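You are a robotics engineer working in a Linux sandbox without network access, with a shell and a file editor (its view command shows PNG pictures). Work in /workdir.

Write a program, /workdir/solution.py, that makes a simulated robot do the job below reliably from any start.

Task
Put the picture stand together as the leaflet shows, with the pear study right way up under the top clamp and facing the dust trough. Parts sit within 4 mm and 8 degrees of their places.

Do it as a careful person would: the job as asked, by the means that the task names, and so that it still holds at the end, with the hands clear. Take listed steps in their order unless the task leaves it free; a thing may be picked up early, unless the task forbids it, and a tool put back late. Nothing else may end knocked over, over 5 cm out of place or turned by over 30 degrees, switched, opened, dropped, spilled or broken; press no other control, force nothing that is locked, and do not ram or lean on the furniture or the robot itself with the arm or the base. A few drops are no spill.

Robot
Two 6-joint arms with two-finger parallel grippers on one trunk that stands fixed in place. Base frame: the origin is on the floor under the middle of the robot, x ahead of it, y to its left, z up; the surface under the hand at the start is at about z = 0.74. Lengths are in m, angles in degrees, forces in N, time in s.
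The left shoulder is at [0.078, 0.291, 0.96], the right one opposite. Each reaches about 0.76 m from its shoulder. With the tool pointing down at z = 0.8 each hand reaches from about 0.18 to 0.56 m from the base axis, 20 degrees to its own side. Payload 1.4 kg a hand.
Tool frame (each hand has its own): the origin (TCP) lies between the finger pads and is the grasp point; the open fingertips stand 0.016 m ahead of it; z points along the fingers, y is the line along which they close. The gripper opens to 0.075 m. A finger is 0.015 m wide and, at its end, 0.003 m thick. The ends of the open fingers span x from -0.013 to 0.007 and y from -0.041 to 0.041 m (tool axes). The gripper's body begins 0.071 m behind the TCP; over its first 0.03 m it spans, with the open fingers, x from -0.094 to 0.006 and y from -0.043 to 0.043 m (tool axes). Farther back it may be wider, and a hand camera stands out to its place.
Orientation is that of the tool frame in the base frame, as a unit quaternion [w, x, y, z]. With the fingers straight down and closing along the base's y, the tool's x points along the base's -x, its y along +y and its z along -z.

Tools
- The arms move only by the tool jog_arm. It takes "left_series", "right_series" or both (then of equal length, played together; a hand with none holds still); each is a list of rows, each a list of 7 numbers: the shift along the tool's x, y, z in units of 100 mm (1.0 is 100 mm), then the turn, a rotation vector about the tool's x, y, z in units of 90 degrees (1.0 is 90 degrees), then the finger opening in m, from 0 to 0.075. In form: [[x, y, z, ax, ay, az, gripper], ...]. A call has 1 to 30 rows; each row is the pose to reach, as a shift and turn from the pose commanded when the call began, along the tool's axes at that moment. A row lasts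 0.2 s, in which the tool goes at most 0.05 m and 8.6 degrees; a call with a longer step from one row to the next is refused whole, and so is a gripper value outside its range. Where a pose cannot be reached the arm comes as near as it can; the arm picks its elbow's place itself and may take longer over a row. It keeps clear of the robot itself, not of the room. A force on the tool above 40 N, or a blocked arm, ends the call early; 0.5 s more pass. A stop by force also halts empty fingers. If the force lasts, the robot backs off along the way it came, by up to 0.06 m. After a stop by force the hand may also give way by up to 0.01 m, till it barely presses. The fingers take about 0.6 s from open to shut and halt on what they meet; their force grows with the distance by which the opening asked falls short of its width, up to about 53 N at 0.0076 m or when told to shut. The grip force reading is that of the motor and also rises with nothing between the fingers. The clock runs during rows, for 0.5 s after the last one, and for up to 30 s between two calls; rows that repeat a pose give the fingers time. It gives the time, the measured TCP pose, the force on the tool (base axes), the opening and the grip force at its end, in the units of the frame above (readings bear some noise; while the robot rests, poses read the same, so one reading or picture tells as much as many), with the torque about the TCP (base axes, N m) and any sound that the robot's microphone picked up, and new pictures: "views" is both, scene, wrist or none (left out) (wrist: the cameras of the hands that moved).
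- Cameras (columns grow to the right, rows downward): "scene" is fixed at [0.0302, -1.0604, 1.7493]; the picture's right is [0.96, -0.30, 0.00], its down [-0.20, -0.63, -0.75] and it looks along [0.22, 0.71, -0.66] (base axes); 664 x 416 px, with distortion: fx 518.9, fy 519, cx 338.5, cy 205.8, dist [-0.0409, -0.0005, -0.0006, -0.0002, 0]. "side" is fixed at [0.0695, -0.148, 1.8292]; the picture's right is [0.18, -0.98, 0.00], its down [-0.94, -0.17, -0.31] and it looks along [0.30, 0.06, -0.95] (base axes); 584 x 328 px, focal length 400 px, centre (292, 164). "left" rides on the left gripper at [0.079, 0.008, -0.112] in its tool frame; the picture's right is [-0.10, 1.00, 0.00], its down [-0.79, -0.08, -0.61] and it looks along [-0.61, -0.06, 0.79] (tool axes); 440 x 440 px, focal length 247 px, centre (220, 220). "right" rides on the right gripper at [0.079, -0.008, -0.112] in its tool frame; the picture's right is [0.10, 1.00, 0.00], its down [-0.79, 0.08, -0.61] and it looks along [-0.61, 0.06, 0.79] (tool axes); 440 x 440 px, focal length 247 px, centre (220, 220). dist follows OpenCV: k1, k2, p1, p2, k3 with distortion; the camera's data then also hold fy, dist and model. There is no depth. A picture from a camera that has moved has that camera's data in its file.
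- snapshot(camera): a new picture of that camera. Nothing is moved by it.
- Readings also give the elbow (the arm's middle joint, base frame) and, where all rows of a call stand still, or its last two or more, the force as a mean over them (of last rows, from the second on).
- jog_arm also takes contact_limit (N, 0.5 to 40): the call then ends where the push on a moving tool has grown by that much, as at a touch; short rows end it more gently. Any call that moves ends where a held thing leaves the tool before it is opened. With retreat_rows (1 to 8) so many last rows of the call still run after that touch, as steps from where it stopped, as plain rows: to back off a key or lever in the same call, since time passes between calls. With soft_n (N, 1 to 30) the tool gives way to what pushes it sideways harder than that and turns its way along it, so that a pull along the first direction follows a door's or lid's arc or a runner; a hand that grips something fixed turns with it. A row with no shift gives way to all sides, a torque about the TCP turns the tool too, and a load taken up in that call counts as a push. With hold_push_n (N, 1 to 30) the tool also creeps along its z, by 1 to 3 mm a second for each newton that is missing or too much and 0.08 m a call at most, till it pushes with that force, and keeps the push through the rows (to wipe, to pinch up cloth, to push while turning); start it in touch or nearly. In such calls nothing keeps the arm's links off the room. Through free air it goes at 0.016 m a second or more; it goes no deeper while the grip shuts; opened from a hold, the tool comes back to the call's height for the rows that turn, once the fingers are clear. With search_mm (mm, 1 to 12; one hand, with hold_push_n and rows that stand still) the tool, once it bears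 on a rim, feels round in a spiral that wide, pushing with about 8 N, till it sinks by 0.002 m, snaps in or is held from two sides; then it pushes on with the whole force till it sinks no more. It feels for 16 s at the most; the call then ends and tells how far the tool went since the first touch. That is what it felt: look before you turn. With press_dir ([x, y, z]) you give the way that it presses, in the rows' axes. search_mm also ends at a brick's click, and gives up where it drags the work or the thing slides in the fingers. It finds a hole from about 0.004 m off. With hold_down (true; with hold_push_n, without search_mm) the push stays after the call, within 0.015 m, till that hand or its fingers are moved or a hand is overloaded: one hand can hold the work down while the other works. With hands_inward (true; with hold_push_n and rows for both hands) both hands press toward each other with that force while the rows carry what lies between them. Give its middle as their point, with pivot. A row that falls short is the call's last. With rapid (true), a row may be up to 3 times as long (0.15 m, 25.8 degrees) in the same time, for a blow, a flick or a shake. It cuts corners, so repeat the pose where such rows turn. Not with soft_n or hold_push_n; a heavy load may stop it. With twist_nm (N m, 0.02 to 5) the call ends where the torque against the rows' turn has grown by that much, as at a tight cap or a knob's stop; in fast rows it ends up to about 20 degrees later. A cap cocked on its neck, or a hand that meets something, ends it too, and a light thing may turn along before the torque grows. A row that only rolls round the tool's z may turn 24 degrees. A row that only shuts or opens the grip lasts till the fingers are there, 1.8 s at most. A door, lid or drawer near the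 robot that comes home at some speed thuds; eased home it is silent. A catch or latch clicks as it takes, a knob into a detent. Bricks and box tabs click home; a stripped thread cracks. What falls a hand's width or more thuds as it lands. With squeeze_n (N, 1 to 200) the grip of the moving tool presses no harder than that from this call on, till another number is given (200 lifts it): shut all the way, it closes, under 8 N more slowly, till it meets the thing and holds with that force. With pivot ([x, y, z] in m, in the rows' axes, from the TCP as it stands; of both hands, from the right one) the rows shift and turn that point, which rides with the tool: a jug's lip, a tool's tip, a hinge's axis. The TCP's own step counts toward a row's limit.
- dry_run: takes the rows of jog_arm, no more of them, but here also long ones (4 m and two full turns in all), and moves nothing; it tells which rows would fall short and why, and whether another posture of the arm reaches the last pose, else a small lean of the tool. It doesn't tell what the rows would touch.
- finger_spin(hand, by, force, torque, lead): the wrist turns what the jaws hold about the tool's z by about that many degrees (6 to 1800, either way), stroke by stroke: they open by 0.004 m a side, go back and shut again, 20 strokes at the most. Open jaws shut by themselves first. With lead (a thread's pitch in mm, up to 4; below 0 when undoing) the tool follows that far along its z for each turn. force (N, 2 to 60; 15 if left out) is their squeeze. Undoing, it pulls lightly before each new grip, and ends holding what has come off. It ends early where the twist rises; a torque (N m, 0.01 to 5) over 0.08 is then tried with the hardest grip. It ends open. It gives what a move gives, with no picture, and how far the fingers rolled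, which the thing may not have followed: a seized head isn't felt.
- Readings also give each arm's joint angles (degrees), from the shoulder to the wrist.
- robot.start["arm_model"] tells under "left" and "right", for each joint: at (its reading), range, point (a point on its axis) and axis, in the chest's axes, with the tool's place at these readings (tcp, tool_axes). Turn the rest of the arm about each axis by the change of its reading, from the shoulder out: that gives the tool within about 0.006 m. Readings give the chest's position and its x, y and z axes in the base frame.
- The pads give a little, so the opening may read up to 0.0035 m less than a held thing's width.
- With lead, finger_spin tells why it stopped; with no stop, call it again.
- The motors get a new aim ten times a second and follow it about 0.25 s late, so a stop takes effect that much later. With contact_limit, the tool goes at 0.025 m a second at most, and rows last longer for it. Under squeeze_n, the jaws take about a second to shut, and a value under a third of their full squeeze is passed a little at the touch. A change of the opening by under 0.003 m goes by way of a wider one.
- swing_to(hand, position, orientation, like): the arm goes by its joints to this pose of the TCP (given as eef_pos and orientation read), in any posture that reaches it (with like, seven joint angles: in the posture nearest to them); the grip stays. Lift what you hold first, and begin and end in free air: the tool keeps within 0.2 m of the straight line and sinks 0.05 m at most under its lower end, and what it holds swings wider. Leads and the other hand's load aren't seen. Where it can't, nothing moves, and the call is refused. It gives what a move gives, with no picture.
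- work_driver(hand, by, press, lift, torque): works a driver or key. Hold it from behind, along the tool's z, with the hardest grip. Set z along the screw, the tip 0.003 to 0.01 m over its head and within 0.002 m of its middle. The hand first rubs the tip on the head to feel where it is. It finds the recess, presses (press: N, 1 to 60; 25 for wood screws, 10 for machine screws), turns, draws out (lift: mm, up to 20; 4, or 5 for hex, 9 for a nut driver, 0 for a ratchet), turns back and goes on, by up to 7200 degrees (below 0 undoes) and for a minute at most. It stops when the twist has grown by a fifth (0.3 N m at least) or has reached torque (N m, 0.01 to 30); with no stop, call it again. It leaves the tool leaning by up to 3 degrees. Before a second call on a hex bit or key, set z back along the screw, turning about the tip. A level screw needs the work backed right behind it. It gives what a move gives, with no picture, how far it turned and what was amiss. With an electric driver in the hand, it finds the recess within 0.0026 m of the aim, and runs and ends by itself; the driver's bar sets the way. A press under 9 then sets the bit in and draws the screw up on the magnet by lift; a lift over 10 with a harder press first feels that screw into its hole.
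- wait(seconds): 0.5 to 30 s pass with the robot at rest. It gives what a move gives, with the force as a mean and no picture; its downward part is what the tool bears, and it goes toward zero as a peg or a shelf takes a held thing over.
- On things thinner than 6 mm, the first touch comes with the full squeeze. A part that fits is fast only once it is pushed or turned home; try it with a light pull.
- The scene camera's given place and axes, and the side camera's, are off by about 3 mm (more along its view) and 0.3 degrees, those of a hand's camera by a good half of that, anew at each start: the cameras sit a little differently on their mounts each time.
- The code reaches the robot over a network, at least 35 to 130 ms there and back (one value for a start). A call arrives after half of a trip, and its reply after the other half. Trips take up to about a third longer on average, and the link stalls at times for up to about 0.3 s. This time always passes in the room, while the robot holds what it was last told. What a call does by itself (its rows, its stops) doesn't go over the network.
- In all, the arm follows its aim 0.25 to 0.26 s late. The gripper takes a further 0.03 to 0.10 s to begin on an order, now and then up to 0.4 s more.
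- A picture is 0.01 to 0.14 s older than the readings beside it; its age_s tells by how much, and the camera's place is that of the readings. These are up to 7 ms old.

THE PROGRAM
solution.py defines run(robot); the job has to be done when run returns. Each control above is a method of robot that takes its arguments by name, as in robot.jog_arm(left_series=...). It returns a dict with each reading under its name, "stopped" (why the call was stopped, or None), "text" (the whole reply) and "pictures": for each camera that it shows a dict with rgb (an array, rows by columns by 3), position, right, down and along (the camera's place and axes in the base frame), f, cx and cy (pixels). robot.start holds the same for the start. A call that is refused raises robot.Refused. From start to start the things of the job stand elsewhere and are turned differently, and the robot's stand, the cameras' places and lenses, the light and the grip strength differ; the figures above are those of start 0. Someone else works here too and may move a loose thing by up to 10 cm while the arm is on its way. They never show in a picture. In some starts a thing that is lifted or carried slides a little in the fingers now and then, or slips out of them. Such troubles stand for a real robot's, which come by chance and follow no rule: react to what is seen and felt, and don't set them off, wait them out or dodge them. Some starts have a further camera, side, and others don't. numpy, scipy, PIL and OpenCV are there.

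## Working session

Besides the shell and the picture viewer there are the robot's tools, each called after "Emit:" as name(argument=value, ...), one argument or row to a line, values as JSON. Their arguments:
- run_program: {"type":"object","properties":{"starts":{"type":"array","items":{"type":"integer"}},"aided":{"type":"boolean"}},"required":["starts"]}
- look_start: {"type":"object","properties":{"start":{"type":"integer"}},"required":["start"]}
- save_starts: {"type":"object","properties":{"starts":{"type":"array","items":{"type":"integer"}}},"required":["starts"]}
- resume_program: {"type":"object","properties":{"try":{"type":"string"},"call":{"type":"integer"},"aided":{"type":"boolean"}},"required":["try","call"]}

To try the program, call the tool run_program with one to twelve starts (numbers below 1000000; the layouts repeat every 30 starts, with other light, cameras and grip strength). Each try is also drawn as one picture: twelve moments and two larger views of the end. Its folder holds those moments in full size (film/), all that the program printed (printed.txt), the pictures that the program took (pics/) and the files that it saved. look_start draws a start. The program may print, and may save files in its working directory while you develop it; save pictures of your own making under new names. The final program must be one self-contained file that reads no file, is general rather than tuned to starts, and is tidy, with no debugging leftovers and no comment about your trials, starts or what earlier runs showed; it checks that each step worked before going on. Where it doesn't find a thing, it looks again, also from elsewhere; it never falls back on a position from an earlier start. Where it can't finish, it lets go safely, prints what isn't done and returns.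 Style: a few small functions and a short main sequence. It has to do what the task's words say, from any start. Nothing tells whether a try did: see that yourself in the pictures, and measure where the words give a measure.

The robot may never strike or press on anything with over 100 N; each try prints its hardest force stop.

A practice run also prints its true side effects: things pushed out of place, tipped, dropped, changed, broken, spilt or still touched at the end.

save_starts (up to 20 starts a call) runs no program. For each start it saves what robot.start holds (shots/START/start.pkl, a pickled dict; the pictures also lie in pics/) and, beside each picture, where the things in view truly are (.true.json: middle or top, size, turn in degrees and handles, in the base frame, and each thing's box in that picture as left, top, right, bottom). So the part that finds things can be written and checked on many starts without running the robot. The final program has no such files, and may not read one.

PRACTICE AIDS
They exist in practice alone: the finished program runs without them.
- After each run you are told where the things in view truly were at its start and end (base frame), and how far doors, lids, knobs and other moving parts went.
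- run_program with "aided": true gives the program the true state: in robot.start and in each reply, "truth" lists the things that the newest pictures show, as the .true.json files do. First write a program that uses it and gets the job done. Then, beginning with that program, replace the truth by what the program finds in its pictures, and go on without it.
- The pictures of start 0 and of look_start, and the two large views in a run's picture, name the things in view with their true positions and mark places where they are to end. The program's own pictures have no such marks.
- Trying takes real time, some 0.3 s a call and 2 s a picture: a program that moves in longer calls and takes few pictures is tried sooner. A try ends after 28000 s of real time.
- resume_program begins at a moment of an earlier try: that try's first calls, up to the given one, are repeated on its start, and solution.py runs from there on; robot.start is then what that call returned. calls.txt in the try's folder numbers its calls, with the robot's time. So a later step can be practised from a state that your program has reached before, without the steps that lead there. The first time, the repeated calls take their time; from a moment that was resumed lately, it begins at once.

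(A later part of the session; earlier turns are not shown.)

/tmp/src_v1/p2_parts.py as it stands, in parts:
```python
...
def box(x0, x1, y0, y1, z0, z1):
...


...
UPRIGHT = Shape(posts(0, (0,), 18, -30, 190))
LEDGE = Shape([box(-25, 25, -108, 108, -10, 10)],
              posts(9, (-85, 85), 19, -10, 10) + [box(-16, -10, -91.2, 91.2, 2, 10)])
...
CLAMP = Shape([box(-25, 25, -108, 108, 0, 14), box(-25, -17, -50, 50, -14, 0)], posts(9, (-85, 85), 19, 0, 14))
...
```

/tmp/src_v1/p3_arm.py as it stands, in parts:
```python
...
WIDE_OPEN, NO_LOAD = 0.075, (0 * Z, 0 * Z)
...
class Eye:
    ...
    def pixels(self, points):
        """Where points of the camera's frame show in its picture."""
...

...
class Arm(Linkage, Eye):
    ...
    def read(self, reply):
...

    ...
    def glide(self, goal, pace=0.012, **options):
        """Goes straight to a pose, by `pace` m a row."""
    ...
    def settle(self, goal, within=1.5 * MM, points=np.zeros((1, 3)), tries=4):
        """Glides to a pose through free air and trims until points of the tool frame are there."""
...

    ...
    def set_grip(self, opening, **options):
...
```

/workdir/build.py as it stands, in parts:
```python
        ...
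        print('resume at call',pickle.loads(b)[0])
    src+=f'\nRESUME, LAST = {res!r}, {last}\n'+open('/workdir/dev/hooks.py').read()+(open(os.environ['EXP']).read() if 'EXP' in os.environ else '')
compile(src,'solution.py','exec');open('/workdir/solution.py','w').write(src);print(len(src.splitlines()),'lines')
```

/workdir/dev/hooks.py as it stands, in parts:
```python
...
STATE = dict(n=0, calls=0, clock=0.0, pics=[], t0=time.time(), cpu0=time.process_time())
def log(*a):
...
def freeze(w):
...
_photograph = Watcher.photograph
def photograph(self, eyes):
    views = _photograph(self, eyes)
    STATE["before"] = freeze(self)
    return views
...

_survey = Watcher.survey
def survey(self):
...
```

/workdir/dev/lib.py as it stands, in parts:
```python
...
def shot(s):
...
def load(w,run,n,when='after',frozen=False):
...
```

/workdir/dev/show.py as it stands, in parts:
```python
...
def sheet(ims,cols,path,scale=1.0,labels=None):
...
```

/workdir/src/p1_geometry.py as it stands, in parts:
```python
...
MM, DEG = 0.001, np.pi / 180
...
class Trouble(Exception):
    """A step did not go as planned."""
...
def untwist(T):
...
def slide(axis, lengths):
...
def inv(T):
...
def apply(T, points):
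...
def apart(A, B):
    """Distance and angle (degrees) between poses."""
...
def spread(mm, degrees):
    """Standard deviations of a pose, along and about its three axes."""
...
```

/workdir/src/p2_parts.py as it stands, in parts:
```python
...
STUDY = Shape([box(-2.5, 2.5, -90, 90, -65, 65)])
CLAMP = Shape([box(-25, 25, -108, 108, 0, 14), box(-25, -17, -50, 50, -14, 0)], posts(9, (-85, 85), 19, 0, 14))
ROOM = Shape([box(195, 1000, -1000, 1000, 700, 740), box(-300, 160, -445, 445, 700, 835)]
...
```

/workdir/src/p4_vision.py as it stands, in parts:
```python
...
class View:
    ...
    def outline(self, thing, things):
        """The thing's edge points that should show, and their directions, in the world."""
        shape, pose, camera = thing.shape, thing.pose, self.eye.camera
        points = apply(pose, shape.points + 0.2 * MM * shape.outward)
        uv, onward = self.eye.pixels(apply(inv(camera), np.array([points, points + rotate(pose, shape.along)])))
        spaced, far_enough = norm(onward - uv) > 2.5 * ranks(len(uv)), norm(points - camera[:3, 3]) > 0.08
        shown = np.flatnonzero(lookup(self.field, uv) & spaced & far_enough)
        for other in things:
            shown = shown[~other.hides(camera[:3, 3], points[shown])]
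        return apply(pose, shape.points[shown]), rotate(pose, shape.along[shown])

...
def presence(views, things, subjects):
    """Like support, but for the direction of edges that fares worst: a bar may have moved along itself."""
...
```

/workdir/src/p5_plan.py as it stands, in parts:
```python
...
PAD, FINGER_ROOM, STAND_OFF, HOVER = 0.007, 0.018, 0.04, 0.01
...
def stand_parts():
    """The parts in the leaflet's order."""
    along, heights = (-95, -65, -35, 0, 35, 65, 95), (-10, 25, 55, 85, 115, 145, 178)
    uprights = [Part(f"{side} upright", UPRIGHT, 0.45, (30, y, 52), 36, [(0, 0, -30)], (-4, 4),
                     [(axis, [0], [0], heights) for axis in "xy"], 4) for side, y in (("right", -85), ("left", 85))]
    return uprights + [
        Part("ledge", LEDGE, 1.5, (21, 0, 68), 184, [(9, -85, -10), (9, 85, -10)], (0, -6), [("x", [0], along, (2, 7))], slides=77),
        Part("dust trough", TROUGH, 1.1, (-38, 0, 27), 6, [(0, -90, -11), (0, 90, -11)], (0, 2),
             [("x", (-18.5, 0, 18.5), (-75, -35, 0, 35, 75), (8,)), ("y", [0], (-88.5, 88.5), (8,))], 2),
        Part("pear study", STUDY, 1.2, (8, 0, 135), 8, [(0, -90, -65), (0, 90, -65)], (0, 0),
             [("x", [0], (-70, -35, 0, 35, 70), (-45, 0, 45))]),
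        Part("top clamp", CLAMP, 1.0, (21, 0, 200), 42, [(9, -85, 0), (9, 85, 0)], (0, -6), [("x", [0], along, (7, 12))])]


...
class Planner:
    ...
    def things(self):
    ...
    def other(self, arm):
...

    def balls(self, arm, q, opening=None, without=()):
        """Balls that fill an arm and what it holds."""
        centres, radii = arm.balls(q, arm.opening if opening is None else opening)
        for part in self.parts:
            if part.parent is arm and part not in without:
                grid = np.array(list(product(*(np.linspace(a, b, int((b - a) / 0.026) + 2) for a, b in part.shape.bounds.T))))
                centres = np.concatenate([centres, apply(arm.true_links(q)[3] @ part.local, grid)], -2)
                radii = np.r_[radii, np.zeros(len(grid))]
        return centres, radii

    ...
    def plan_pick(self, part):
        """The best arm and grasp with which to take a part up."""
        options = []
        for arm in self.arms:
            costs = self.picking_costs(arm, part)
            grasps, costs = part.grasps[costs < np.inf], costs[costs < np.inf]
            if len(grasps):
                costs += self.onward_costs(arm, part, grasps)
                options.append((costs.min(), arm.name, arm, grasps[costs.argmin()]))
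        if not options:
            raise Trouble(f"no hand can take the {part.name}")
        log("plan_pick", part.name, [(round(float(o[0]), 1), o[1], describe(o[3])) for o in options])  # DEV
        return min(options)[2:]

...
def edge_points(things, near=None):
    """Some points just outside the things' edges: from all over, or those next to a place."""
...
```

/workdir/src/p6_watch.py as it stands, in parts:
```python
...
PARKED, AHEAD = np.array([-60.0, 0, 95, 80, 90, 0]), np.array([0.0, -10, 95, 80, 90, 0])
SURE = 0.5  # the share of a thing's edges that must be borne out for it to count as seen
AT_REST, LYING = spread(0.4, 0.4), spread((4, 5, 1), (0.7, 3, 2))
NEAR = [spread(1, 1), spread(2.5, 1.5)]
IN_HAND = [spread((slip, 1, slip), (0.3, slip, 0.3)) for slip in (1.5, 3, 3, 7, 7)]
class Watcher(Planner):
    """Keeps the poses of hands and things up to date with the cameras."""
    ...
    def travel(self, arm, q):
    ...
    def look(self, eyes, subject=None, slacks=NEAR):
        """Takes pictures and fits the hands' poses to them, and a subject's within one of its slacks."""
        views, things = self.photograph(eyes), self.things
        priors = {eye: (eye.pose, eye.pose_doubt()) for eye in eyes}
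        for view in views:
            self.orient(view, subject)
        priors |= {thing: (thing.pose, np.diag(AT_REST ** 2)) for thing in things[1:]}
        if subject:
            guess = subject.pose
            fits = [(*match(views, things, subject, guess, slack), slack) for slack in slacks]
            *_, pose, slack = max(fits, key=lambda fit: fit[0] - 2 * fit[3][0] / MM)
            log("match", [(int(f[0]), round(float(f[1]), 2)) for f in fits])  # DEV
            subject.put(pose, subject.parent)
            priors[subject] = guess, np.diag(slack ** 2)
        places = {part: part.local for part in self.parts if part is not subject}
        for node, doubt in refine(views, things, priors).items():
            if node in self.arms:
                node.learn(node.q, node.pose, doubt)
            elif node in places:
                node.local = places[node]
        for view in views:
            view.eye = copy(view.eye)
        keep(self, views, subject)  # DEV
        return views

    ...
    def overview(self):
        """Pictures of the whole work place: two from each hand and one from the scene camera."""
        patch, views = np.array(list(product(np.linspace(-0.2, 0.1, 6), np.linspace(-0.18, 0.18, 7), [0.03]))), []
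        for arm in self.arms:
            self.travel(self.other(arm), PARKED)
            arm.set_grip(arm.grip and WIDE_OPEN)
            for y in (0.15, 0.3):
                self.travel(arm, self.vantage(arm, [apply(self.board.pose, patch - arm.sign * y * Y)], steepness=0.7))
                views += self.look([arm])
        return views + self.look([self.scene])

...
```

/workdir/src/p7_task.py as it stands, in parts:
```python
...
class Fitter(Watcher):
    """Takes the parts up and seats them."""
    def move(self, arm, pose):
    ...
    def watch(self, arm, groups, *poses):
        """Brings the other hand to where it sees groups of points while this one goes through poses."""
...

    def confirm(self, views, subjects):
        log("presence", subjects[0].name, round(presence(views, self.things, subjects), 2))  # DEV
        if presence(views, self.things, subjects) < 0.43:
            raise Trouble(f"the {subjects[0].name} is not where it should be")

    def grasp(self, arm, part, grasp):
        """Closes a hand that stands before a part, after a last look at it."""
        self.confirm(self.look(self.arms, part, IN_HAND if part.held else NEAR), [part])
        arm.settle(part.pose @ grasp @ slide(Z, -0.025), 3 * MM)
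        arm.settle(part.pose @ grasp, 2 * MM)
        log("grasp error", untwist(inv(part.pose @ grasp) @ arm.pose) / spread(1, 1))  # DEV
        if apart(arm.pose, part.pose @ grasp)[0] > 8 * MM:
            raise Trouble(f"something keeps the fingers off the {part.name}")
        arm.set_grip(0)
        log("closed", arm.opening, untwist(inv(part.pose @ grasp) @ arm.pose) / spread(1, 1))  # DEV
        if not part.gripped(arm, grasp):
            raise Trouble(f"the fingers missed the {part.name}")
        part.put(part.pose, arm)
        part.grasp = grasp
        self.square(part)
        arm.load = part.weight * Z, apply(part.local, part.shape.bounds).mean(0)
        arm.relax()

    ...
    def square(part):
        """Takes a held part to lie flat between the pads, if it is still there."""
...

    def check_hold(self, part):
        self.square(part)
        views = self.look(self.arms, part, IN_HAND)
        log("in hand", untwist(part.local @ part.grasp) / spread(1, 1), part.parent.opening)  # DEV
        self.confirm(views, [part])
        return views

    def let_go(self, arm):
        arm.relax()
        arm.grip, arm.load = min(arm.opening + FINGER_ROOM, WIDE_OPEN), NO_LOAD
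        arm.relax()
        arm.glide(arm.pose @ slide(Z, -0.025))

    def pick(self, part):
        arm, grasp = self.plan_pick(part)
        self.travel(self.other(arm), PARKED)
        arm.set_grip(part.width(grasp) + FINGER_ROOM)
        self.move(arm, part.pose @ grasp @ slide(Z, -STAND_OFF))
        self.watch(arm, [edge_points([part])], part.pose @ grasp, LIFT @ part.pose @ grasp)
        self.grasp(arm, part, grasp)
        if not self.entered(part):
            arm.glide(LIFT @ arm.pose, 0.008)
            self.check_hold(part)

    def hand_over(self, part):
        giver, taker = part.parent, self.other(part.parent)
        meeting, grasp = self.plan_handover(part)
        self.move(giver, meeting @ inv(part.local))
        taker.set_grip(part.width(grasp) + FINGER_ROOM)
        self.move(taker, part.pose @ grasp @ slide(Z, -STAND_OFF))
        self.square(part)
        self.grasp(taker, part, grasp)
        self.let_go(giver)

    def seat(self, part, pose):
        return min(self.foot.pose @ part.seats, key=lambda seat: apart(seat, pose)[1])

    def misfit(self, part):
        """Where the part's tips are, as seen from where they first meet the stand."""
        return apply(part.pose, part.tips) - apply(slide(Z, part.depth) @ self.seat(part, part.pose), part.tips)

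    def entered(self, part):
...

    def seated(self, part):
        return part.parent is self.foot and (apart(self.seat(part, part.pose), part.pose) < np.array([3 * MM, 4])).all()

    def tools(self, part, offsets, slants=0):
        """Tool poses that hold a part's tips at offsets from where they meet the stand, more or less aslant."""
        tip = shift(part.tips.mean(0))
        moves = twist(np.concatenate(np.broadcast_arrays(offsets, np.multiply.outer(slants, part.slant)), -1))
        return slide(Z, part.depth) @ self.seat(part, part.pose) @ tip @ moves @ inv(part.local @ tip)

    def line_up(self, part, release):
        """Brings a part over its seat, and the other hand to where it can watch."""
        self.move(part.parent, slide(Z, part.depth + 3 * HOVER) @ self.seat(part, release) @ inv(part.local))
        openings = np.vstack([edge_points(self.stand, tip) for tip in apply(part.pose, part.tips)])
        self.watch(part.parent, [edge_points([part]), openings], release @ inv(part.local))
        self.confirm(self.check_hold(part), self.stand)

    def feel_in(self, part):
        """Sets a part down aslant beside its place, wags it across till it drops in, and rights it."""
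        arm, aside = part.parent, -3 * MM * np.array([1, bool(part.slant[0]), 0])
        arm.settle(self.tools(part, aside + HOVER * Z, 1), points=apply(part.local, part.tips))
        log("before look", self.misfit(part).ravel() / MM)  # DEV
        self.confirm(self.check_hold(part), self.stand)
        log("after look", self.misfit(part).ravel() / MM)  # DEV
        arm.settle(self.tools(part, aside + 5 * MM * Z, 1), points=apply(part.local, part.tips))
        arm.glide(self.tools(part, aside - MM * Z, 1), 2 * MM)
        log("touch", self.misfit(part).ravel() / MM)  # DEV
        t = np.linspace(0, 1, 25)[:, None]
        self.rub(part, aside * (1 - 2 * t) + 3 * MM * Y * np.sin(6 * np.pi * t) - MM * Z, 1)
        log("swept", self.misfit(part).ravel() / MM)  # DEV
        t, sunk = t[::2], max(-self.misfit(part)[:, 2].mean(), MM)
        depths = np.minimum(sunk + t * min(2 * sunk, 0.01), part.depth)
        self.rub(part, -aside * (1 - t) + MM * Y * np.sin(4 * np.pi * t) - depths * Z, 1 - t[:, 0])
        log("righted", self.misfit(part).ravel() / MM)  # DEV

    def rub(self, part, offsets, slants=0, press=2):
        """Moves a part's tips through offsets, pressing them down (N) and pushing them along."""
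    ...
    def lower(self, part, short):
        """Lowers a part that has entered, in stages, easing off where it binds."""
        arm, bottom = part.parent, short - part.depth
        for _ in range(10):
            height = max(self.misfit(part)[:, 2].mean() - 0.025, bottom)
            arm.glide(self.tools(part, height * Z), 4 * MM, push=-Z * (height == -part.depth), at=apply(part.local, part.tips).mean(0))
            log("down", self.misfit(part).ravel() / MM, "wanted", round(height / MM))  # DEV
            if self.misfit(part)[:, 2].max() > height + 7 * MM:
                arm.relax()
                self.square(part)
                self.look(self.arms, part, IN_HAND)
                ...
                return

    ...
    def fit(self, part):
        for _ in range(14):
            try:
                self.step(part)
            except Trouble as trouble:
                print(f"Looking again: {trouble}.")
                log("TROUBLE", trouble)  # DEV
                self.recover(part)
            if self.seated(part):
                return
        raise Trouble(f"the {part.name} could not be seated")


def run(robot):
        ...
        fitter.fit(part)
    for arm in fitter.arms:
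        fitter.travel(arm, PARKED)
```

```bash
cd /workdir && grep -E "\] look.*clamp" runs/017_start16/log.txt | cut -c1-120 | head -14; S=1600 ./py dev/v.py 017_start16 20 21 28 42
```

```text
[374 724s] look 19 ['left', 'right'] ('top clamp', [0.76, 0.69])
[385 736s] look 20 ['left', 'right'] ('top clamp', [0.61, 0.38])
[392 754s] look 21 ['left', 'right'] ('top clamp', [0.29, 0.34])
[426 841s] look 28 ['left', 'right'] ('top clamp', [0.36, 0.33])
[458 915s] look 35 ['left', 'right'] ('top clamp', [0.36, 0.08])
[490 993s] look 42 ['left', 'right'] ('top clamp', [0.47, 0.14])
[509 1027s] look 43 ['left', 'right'] ('top clamp', [0.53, 0.68])
[538 1092s] look 50 ['left', 'right'] ('top clamp', [0.51, 0.7])
[569 1165s] look 57 ['left', 'right'] ('top clamp', [0.43, 0.57])
[599 1230s] look 64 ['left', 'right'] ('top clamp', [0.53, 0.76])
[611 1247s] look 65 ['left', 'right'] ('top clamp', [0.58, 0.77])
[621 1264s] look 66 ['left', 'right'] ('top clamp', [0.41, 0.72])
[629 1272s] look 67 ['left', 'right'] ('top clamp', [0.54, 0.75])
[639 1290s] look 68 ['left', 'right'] ('top clamp', [0.42, 0.76])
```

View /workdir/pics/a.png

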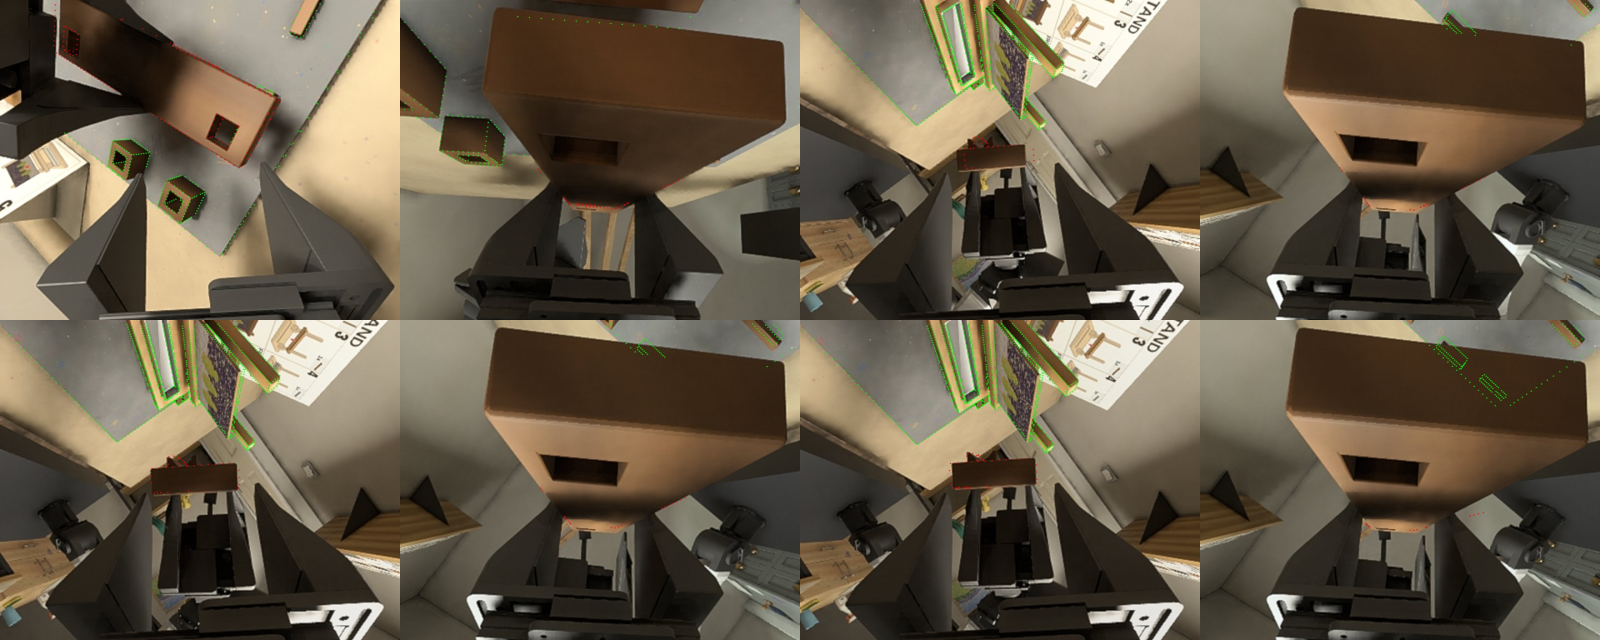

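```bash
cd /workdir && S=1500 ./py dev/v.py 017_start16 43 66;  X='orient|match|before look|presence|in hand' dev/l 017_start16 675 | head -50
```

```text
[678 1353s] look 73 ['left'] None
[681 1361s] look 74 ['left'] None
[686 1371s] look 75 ['right'] None
[689 1377s] look 76 ['right'] None
[691 1378s] look 77 ['scene'] None
[691 1378s] look 78 ['left', 'left', 'right', 'right', 'scene'] None
[691 1378s] ========= top clamp state 691 real 1330
[691 1378s] placing cost 3.1606
[699 1402s] look 79 ['left', 'right'] ('top clamp', [0.48, 0.67])
[704 1413s] WEIGHT top clamp -0.63 [ 0.2  0.0 -2.0  1.8  0.1 -1.7] [-0.0 -0.4 -0.3 -0.8 -0.8  0.0]
[709 1417s] look 80 ['left', 'right'] ('top clamp', [0.53, 0.74])
[709 1417s] after look [ 0.7  0.5  7.6 -1.1  0.7  8.2]
[713 1423s] touch [-1.8 -0.9  3.0 -1.9 -1.1  1.6]
[714 1429s] swept [ 10.1   5.4 -14.9   4.8   6.2 -10.5]
[715 1432s] righted [  6.7   2.2 -32.3   2.2   2.9 -28.8]
[718 1433s] look 81 ['left', 'right'] ('top clamp', [0.39, 0.75])
[718 1433s] seen [  3.4   1.1 -30.5  -0.2   1.6 -28.1] [0.9 0.9 1.2]
[719 1436s] down [  2.6  -5.6 -27.8   1.6  -5.9 -29.7] wanted -42
[723 1438s] look 82 ['left', 'right'] ('top clamp', [0.43, 0.74])
[724 1441s] down [  2.4  -4.8 -27.4   0.8  -5.3 -31.1] wanted -42
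[728 1443s] look 83 ['left', 'right'] ('top clamp', [0.37, 0.75])
[729 1446s] down [  3.1  -3.6 -27.3   0.5  -4.2 -31.8] wanted -42
[733 1448s] look 84 ['left', 'right'] ('top clamp', [0.43, 0.74])
[734 1450s] down [  2.6  -3.3 -27.9   0.0  -3.9 -32.3] wanted -42
[738 1452s] look 85 ['left', 'right'] ('top clamp', [0.4, 0.76])
[739 1454s] down [  1.9  -3.1 -27.3   0.3  -3.9 -32.7] wanted -42
[743 1457s] look 86 ['left', 'right'] ('top clamp', [0.34, 0.76])
[744 1459s] down [  2.2  -3.3 -27.7   0.7  -4.2 -33.7] wanted -42
[748 1461s] look 87 ['left', 'right'] ('top clamp', [0.38, 0.73])
[749 1464s] down [  2.9  -3.2 -27.0   1.4  -4.1 -33.0] wanted -42
[753 1466s] look 88 ['left', 'right'] ('top clamp', [0.38, 0.72])
[754 1469s] down [  2.4  -3.8 -26.9   1.5  -4.6 -32.1] wanted -42
[758 1471s] look 89 ['left', 'right'] ('top clamp', [0.42, 0.74])
[759 1474s] down [  2.4  -2.8 -27.2   1.0  -3.6 -32.8] wanted -42
[763 1476s] look 90 ['left', 'right'] ('top clamp', [0.44, 0.72])
[764 1479s] down [  1.6  -3.0 -26.0   0.6  -4.0 -32.6] wanted -42
[768 1481s] look 91 ['left', 'right'] ('top clamp', [0.43, 0.74])
[775 1491s] look 92 ['left', 'right'] ('top clamp', [0.11, 0.45])
[775 1491s] seated 0.4 0.67 [ 1.2  4.8 10.8 -1.4  4.5 -0.4] foot [  72.4 -142.3   17.3   -7.8   -0.3   -0.7]
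[775 1491s] ========= top clamp state 775 real 1502
[775 1491s] plan_pick top clamp [(4.5, 'left', 'pad[0, 65, 7] z[0.0, -0.87, -0.5] x[-0.0, 0.5, -0.87]')]
[783 1511s] look 93 ['left', 'right'] ('top clamp', [0.62, 0.73])
[789 1519s] grasp error [ 1.1 -1.1  0.3  0.1 -0.1 -0.4]
[790 1520s] closed 0.0496 [ 1.3 -0.3  0.3  0.0  0.1 -0.2]
[791 1521s] ========= top clamp state 791 real 1520
[791 1521s] placing cost 3.0151
[792 1523s] down [  1.9  -2.8 -25.5   1.0  -3.7 -30.9] wanted -42
[796 1526s] look 94 ['left', 'right'] ('top clamp', [0.44, 0.68])
[797 1528s] down [  2.9  -0.7 -28.3   0.9  -1.5 -33.6] wanted -42
[801 1530s] look 95 ['left', 'right'] ('top clamp', [0.43, 0.7])
```

View /workdir/pics/a.png

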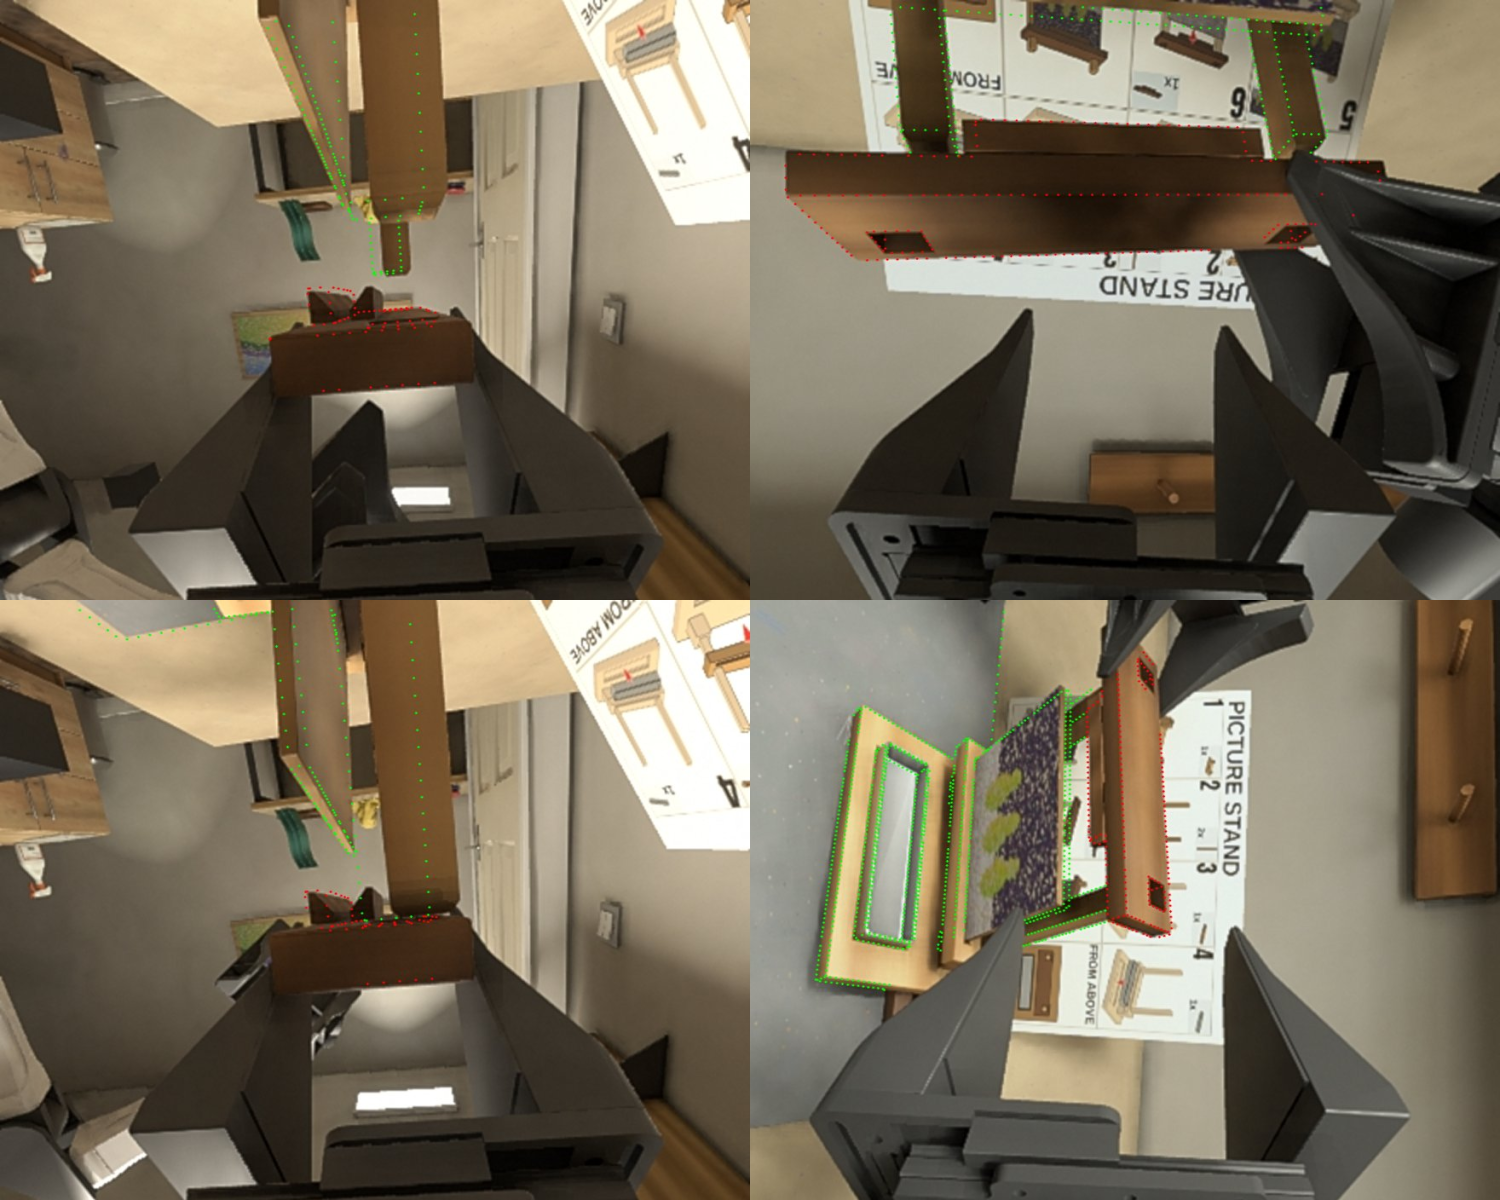

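```bash
cd /workdir && cat > dev/t23.py <<'E'
from lib import *
w=Fitter(shot(16));ims=[]
for n in (43,64,65,82):
    vs,p=load(w,'017_start16',n);v=vs[0]
    xs,zs=np.meshgrid(np.arange(-30,15,.07),np.arange(8,-22,-.07))
    P=np.stack([xs,50+0*xs,zs],-1)*MM
    uv=v.eye.pixels(apply(inv(v.eye.camera)@p.pose,P)).astype(np.float32)
    im=(255*(cv2.remap(v.rgb,uv,None,cv2.INTER_CUBIC).clip(0,255)/160).clip(0,1)**.7).astype(np.uint8)
    for x in range(-30,15,5):
        for z in range(5,-22,-5):cv2.circle(im,(int((x+30)/.07),int((8-z)/.07)),3 if x==0 or z==0 else 2,(0,255,0) if x==0 or z==0 else (255,0,0),-1)
    ims.append(im)
sheet(ims,2,'pics/a.png',1)
E
./py dev/t23.py
```

```text
(no output)
```

View /workdir/pics/a.png

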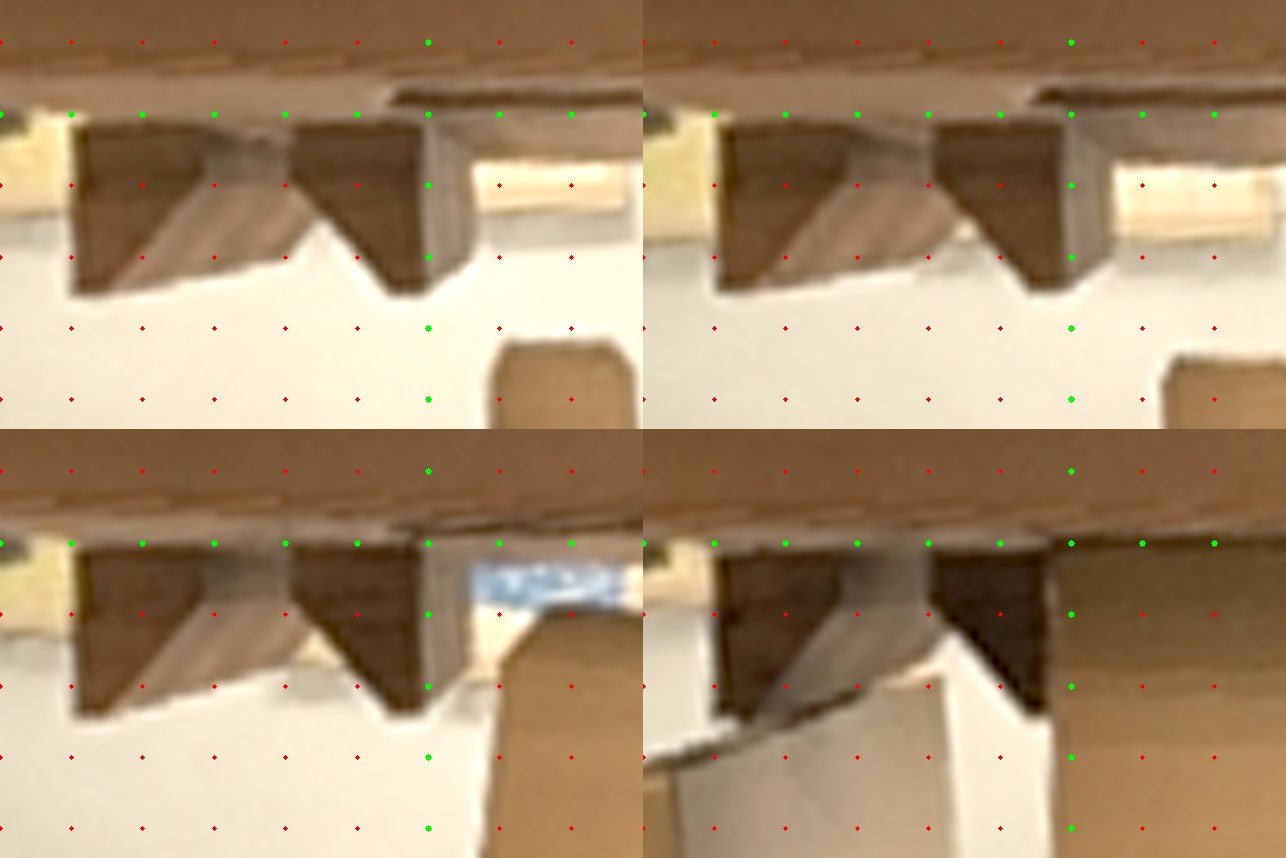

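```bash
cd /workdir && cat > dev/ed.py <<'E'
import glob
def ed(n,*pairs):
    p=glob.glob(f'/workdir/src/p{n}*.py')[0] if isinstance(n,int) else n;s=open(p).read()
    for a,b in zip(pairs[::2],pairs[1::2]):
        if isinstance(a,tuple):
            i=s.index(a[0]);j=s.index(a[1],i) if a[1] else len(s);s=s[:i]+b+s[j:]
        else:
            assert s.count(a)==1,(s.count(a),a);s=s.replace(a,b)
    open(p,'w').write(s)
E
cd dev && python3 - <<'E'
from ed import ed
ed(2,"box(-25, -17, -50, 50, -14, 0)","box(-25, -1, -55, 55, -12, 0)")
ed(4,"camera[:3, 3]) > 0.08","camera[:3, 3]) > 0.065")
ed(5,'''    def balls(self, arm, q, opening''','''    def seat(self, part, pose):
        return min(self.foot.pose @ part.seats, key=lambda seat: apart(seat, pose)[1])

    def seated(self, part):
        return part.parent is self.foot and np.less(apart(self.seat(part, part.pose), part.pose), (3 * MM, 4)).all()

    def balls(self, arm, q, opening''',"CLAMP, 1.0,","CLAMP, 1.3,")
ed(6,"AT_REST, LYING = spread(0.4, 0.4),","AT_REST, LYING = spread(0.3, 0.5),",
'''        priors |= {thing: (thing.pose, np.diag(AT_REST ** 2)) for thing in things[1:]}
''','''        for thing in things[1:]:
            priors[thing] = self.seat(thing, thing.pose) if self.seated(thing) else thing.pose, np.diag(AT_REST ** 2)
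''',"if part is not subject}","if part is not subject and not self.seated(part)}",
'''    def photograph(''','''    def park(self):
        with suppress(Trouble):
            self.travel(self.arms[0], PARKED)
        for arm in self.arms[::-1]:
            self.travel(arm, PARKED)

    def photograph(''',
'''        for arm in self.arms:
            self.travel(self.other(arm), PARKED)
            arm.set_grip(arm.grip and WIDE_OPEN)
''','''        for arm in (arm for arm in self.arms if arm.grip):
            self.park()
            arm.set_grip(WIDE_OPEN)
''',"two from each hand and","two from each free hand and")
ed(7,("    def confirm","        arm.settle(part.pose @ grasp @ slide(Z, -0.025)"),'''    def confirm(self, views, subjects, least=0.43):
        log("presence", subjects[0].name, round(presence(views, self.things, subjects), 2))  # DEV
        if presence(views, self.things, subjects) < least:
            raise Trouble(f"the {subjects[0].name} is not where it should be")

    def grasp(self, arm, part, grasp):
        """Closes a hand that stands before a part on it."""
''',
("    def check_hold","    def let_go"),'''    def check_hold(self, part, and_stand=False):
        self.square(part)
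        views = self.look(self.arms, part, IN_HAND)
        log("in hand", untwist(part.local @ part.grasp) / spread(1, 1), part.parent.opening)  # DEV
        self.confirm(views, [part])
        if and_stand:
            self.confirm(views, self.stand, 0.33)

''',
'''        self.travel(self.other(arm), PARKED)
        arm.set_grip(part''','''        self.park()
        arm.set_grip(part''',
'''        self.grasp(arm, part, grasp)
''','''        self.confirm(self.look(self.arms, part), [part])
        self.grasp(arm, part, grasp)
''',
'''        self.move(taker, part.pose @ grasp @ slide(Z, -STAND_OFF))
        self.square(part)
''','''        self.watch(giver, [edge_points([part])], giver.pose)
        self.check_hold(part)
        self.move(taker, part.pose @ grasp @ slide(Z, -STAND_OFF))
        self.look([taker])
''',
("    def seat(self","    def misfit"),"",("    def seated(self","    def tools"),'''    def lean(self, part):
        """How far the tops of the uprights are off their places, if the part goes over them."""
        tops = [(upright.pose - self.seat(upright, upright.pose)) @ np.r_[UPRIGHT.bounds[1] * Z, 1] for upright in self.parts[:2]]
        return np.mean(tops, 0)[:3] * (X + Y) * (part.shape in (LEDGE, CLAMP))

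''',
'''release @ inv(part.local))
        self.confirm(self.check_hold(part), self.stand)''','''release @ inv(part.local))
        self.check_hold(part, and_stand=True)''',
("        self.confirm(self.check_hold(part), self.stand)","        log(\"righted"),'''        self.check_hold(part, and_stand=True)
        middle = self.lean(part)
        log("after look", self.misfit(part).ravel() / MM, "lean", middle / MM)  # DEV
        arm.settle(self.tools(part, middle + aside + 5 * MM * Z, 1), points=apply(part.local, part.tips))
        arm.glide(self.tools(part, middle + aside - MM * Z, 1), 2 * MM)
        log("touch", self.misfit(part).ravel() / MM)  # DEV
        t = np.linspace(0, 1, 25)[:, None]
        self.rub(part, middle + aside * (1 - 2 * t) + 3 * MM * Y * np.sin(6 * np.pi * t) - MM * Z, 1)
        log("swept", self.misfit(part).ravel() / MM)  # DEV
        t, sunk = t[::2], max(-self.misfit(part)[:, 2].mean(), MM)
        depths = np.minimum(sunk + t * min(2 * sunk, 0.01), part.depth)
        self.rub(part, middle - aside * (1 - t) + MM * Y * np.sin(4 * np.pi * t) - depths * Z, 1 - t[:, 0])
''',
'''        arm, bottom = part.parent, short - part.depth
        for _ in range(10):''','''        arm, bottom = part.parent, short - part.depth
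        for _ in range(3 + int(-bottom / 0.025)):''',
'''        for _ in range(14):
            try:''','''        for _ in range(14):
            if self.seated(part):
                return
            try:''','''                self.recover(part)
            if self.seated(part):
                return
''','''                self.recover(part)
''','''    for arm in fitter.arms:
        fitter.travel(arm, PARKED)
''','''    fitter.park()
''')
ed('/workdir/dev/hooks.py','''_survey = Watcher.survey''','''_recover = Fitter.recover
def recover(self, part):
    STATE["troubles"] = STATE.get("troubles", 0) + 1
    pickle.dump((STATE["calls"], freeze(self)), open(f"state{STATE['calls']}.pkl", "wb"))
    assert STATE["troubles"] < 5, "too many troubles"
    return _recover(self, part)
Fitter.recover = recover

_survey = Watcher.survey''')
E
cd .. && ./build.py dev
```

```text
1451 lines
```

Emit:
run_program(
  starts=[0,5,8,15,21,27],
  aided=true,
)

```text
start 0: the program ran to its end; ended at 805 s after 401 calls; force stops 0; side effects: none; picture: runs/018_start0/film.png
truly, at the start (base frame, m): square upright middle [0.518, 0.16, 0.864], turned -90.0 degrees; square upright middle [0.518, 0.07, 0.864], turned -90.0 degrees; grooved ledge middle [0.256, 0.179, 0.758], turned -89.0 degrees; small pear study middle [0.493, -0.415, 0.819], turned -90.0 degrees; top clamp middle [0.413, 0.11, 0.768], turned -90.0 degrees; dust trough middle [0.306, -0.456, 0.761], turned -54.0 degrees; stand foot middle [0.433, -0.15, 0.779], turned -90.0 degrees; picture stand work board middle [0.413, -0.15, 0.76], turned -90.0 degrees
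truly, at the end (base frame, m): square upright middle [0.463, -0.064, 0.882], turned -90.0 degrees; square upright middle [0.463, -0.234, 0.882], turned -90.0 degrees; grooved ledge middle [0.453, -0.15, 0.818], turned -90.0 degrees; small pear study middle [0.44, -0.149, 0.883], turned -90.0 degrees; top clamp middle [0.454, -0.148, 0.949], turned -90.0 degrees; dust trough middle [0.396, -0.15, 0.776], turned 90.0 degrees

start 5: the program ran to its end; ended at 797 s after 373 calls; force stops 0; side effects: none; picture: runs/018_start5/film.png
truly, at the start (base frame, m): square upright middle [0.518, 0.21, 0.864], turned -90.0 degrees; square upright middle [0.518, 0.12, 0.864], turned -90.0 degrees; grooved ledge middle [0.289, 0.16, 0.765], turned -61.0 degrees; small pear study middle [0.493, -0.365, 0.819], turned -90.0 degrees; top clamp middle [0.451, 0.25, 0.767], turned 80.0 degrees; dust trough middle [0.3, -0.229, 0.761], turned -89.0 degrees; stand foot middle [0.433, -0.1, 0.779], turned -90.0 degrees; picture stand work board middle [0.413, -0.1, 0.76], turned -90.0 degrees
truly, at the end (base frame, m): square upright middle [0.464, -0.014, 0.882], turned -90.0 degrees; square upright middle [0.464, -0.184, 0.882], turned -90.0 degrees; grooved ledge middle [0.454, -0.1, 0.818], turned -90.0 degrees; small pear study middle [0.441, -0.1, 0.883], turned -90.0 degrees; top clamp middle [0.455, -0.098, 0.949], turned -90.0 degrees; dust trough middle [0.395, -0.1, 0.776], turned -89.0 degrees
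Looking again: the dust trough is not where it should be.

start 8: the program ran to its end; ended at 172 s after 67 calls; force stops 0; side effects: none; picture: runs/018_start8/film.png
truly, at the start (base frame, m): square upright middle [0.518, 0.21, 0.864], turned -90.0 degrees; square upright middle [0.518, 0.12, 0.864], turned -90.0 degrees; grooved ledge middle [0.239, 0.153, 0.756], turned -87.0 degrees; small pear study middle [0.493, -0.365, 0.819], turned -90.0 degrees; top clamp middle [0.413, 0.16, 0.768], turned -90.0 degrees; dust trough middle [0.31, -0.415, 0.761], turned -113.0 degrees; picture stand work board middle [0.413, -0.1, 0.76], turned -90.0 degrees; stand foot middle [0.433, -0.1, 0.779], turned -90.0 degrees
truly, at the end (base frame, m): square upright middle [0.518, 0.21, 0.864], turned -90.0 degrees; square upright middle [0.518, 0.12, 0.864], turned -90.0 degrees; grooved ledge middle [0.239, 0.153, 0.756], turned -87.0 degrees; small pear study middle [0.493, -0.365, 0.819], turned -90.0 degrees; top clamp middle [0.413, 0.16, 0.768], turned -90.0 degrees; dust trough middle [0.31, -0.415, 0.761], turned -113.0 degrees; stand foot middle [0.433, -0.1, 0.779], turned -90.0 degrees; picture stand work board middle [0.413, -0.1, 0.76], turned -90.0 degrees
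CRASH d
    raise Trouble(f"the {missing[0].name} is not to be seen")
<run_path>.Trouble: the right upright is not to be seen

start 15: the program ran to its end; ended at 1000 s after 519 calls; force stops 0; side effects: none; picture: runs/018_start15/film.png
truly, at the start (base frame, m): square upright middle [0.568, 0.06, 0.864], turned -90.0 degrees; square upright middle [0.568, -0.03, 0.864], turned -90.0 degrees; grooved ledge middle [0.363, 0.01, 0.768], turned -90.0 degrees; small pear study middle [0.543, -0.515, 0.819], turned -90.0 degrees; top clamp middle [0.463, 0.01, 0.768], turned -90.0 degrees; dust trough middle [0.385, -0.484, 0.761], turned -46.0 degrees; picture stand work board middle [0.463, -0.25, 0.76], turned -90.0 degrees; stand foot middle [0.483, -0.25, 0.779], turned -90.0 degrees
truly, at the end (base frame, m): square upright middle [0.514, -0.165, 0.882], turned -90.0 degrees; square upright middle [0.514, -0.335, 0.882], turned -90.0 degrees; grooved ledge middle [0.504, -0.25, 0.818], turned -90.0 degrees; small pear study middle [0.492, -0.249, 0.883], turned -90.0 degrees; top clamp middle [0.506, -0.25, 0.949], turned -90.0 degrees; dust trough middle [0.444, -0.249, 0.776], turned 90.0 degrees

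start 21: the program ran to its end; ended at 952 s after 518 calls; force stops 0; side effects: none; picture: runs/018_start21/film.png
truly, at the start (base frame, m): square upright middle [0.518, 0.06, 0.864], turned -90.0 degrees; square upright middle [0.518, -0.03, 0.864], turned -90.0 degrees; grooved ledge middle [0.245, -0.102, 0.756], turned 90.0 degrees; small pear study middle [0.493, -0.515, 0.819], turned -90.0 degrees; top clamp middle [0.413, 0.01, 0.768], turned -90.0 degrees; dust trough middle [0.293, -0.576, 0.761], turned -115.0 degrees; picture stand work board middle [0.413, -0.25, 0.76], turned -90.0 degrees; stand foot middle [0.433, -0.25, 0.779], turned -90.0 degrees
truly, at the end (base frame, m): square upright middle [0.463, -0.164, 0.882], turned -179.0 degrees; square upright middle [0.464, -0.334, 0.882], turned -90.0 degrees; grooved ledge middle [0.454, -0.25, 0.818], turned -90.0 degrees; small pear study middle [0.441, -0.249, 0.883], turned -90.0 degrees; top clamp middle [0.455, -0.249, 0.949], turned -89.0 degrees; dust trough middle [0.395, -0.25, 0.776], turned 91.0 degrees; picture stand work board middle [0.413, -0.25, 0.76], turned -90.0 degrees; stand foot middle [0.433, -0.25, 0.779], turned -90.0 degrees
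Looking again: stopped in row 7 (right hand): the held thing left the tool; the commanded pose is now the measured one.
Looking again: stopped in row 14 (right hand): the held thing left the tool; the commanded pose is now the measured one.

start 27: the program ran to its end; ended at 948 s after 463 calls; force stops 0; side effects: none; picture: runs/018_start27/film.png
truly, at the start (base frame, m): square upright middle [0.568, 0.21, 0.864], turned -90.0 degrees; square upright middle [0.568, 0.12, 0.864], turned -90.0 degrees; grooved ledge middle [0.353, 0.197, 0.766], turned -85.0 degrees; small pear study middle [0.543, -0.365, 0.819], turned -90.0 degrees; top clamp middle [0.463, 0.16, 0.768], turned -90.0 degrees; dust trough middle [0.323, -0.399, 0.761], turned 113.0 degrees; stand foot middle [0.483, -0.1, 0.779], turned -90.0 degrees; picture stand work board middle [0.463, -0.1, 0.76], turned -90.0 degrees
truly, at the end (base frame, m): square upright middle [0.513, -0.015, 0.882], turned -89.0 degrees; square upright middle [0.514, -0.185, 0.882], turned -90.0 degrees; grooved ledge middle [0.504, -0.1, 0.818], turned -90.0 degrees; small pear study middle [0.491, -0.099, 0.883], turned -89.0 degrees; top clamp middle [0.504, -0.099, 0.949], turned -89.0 degrees; dust trough middle [0.445, -0.101, 0.776], turned -90.0 degrees
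Looking again: the right arm finds no clear way.
```

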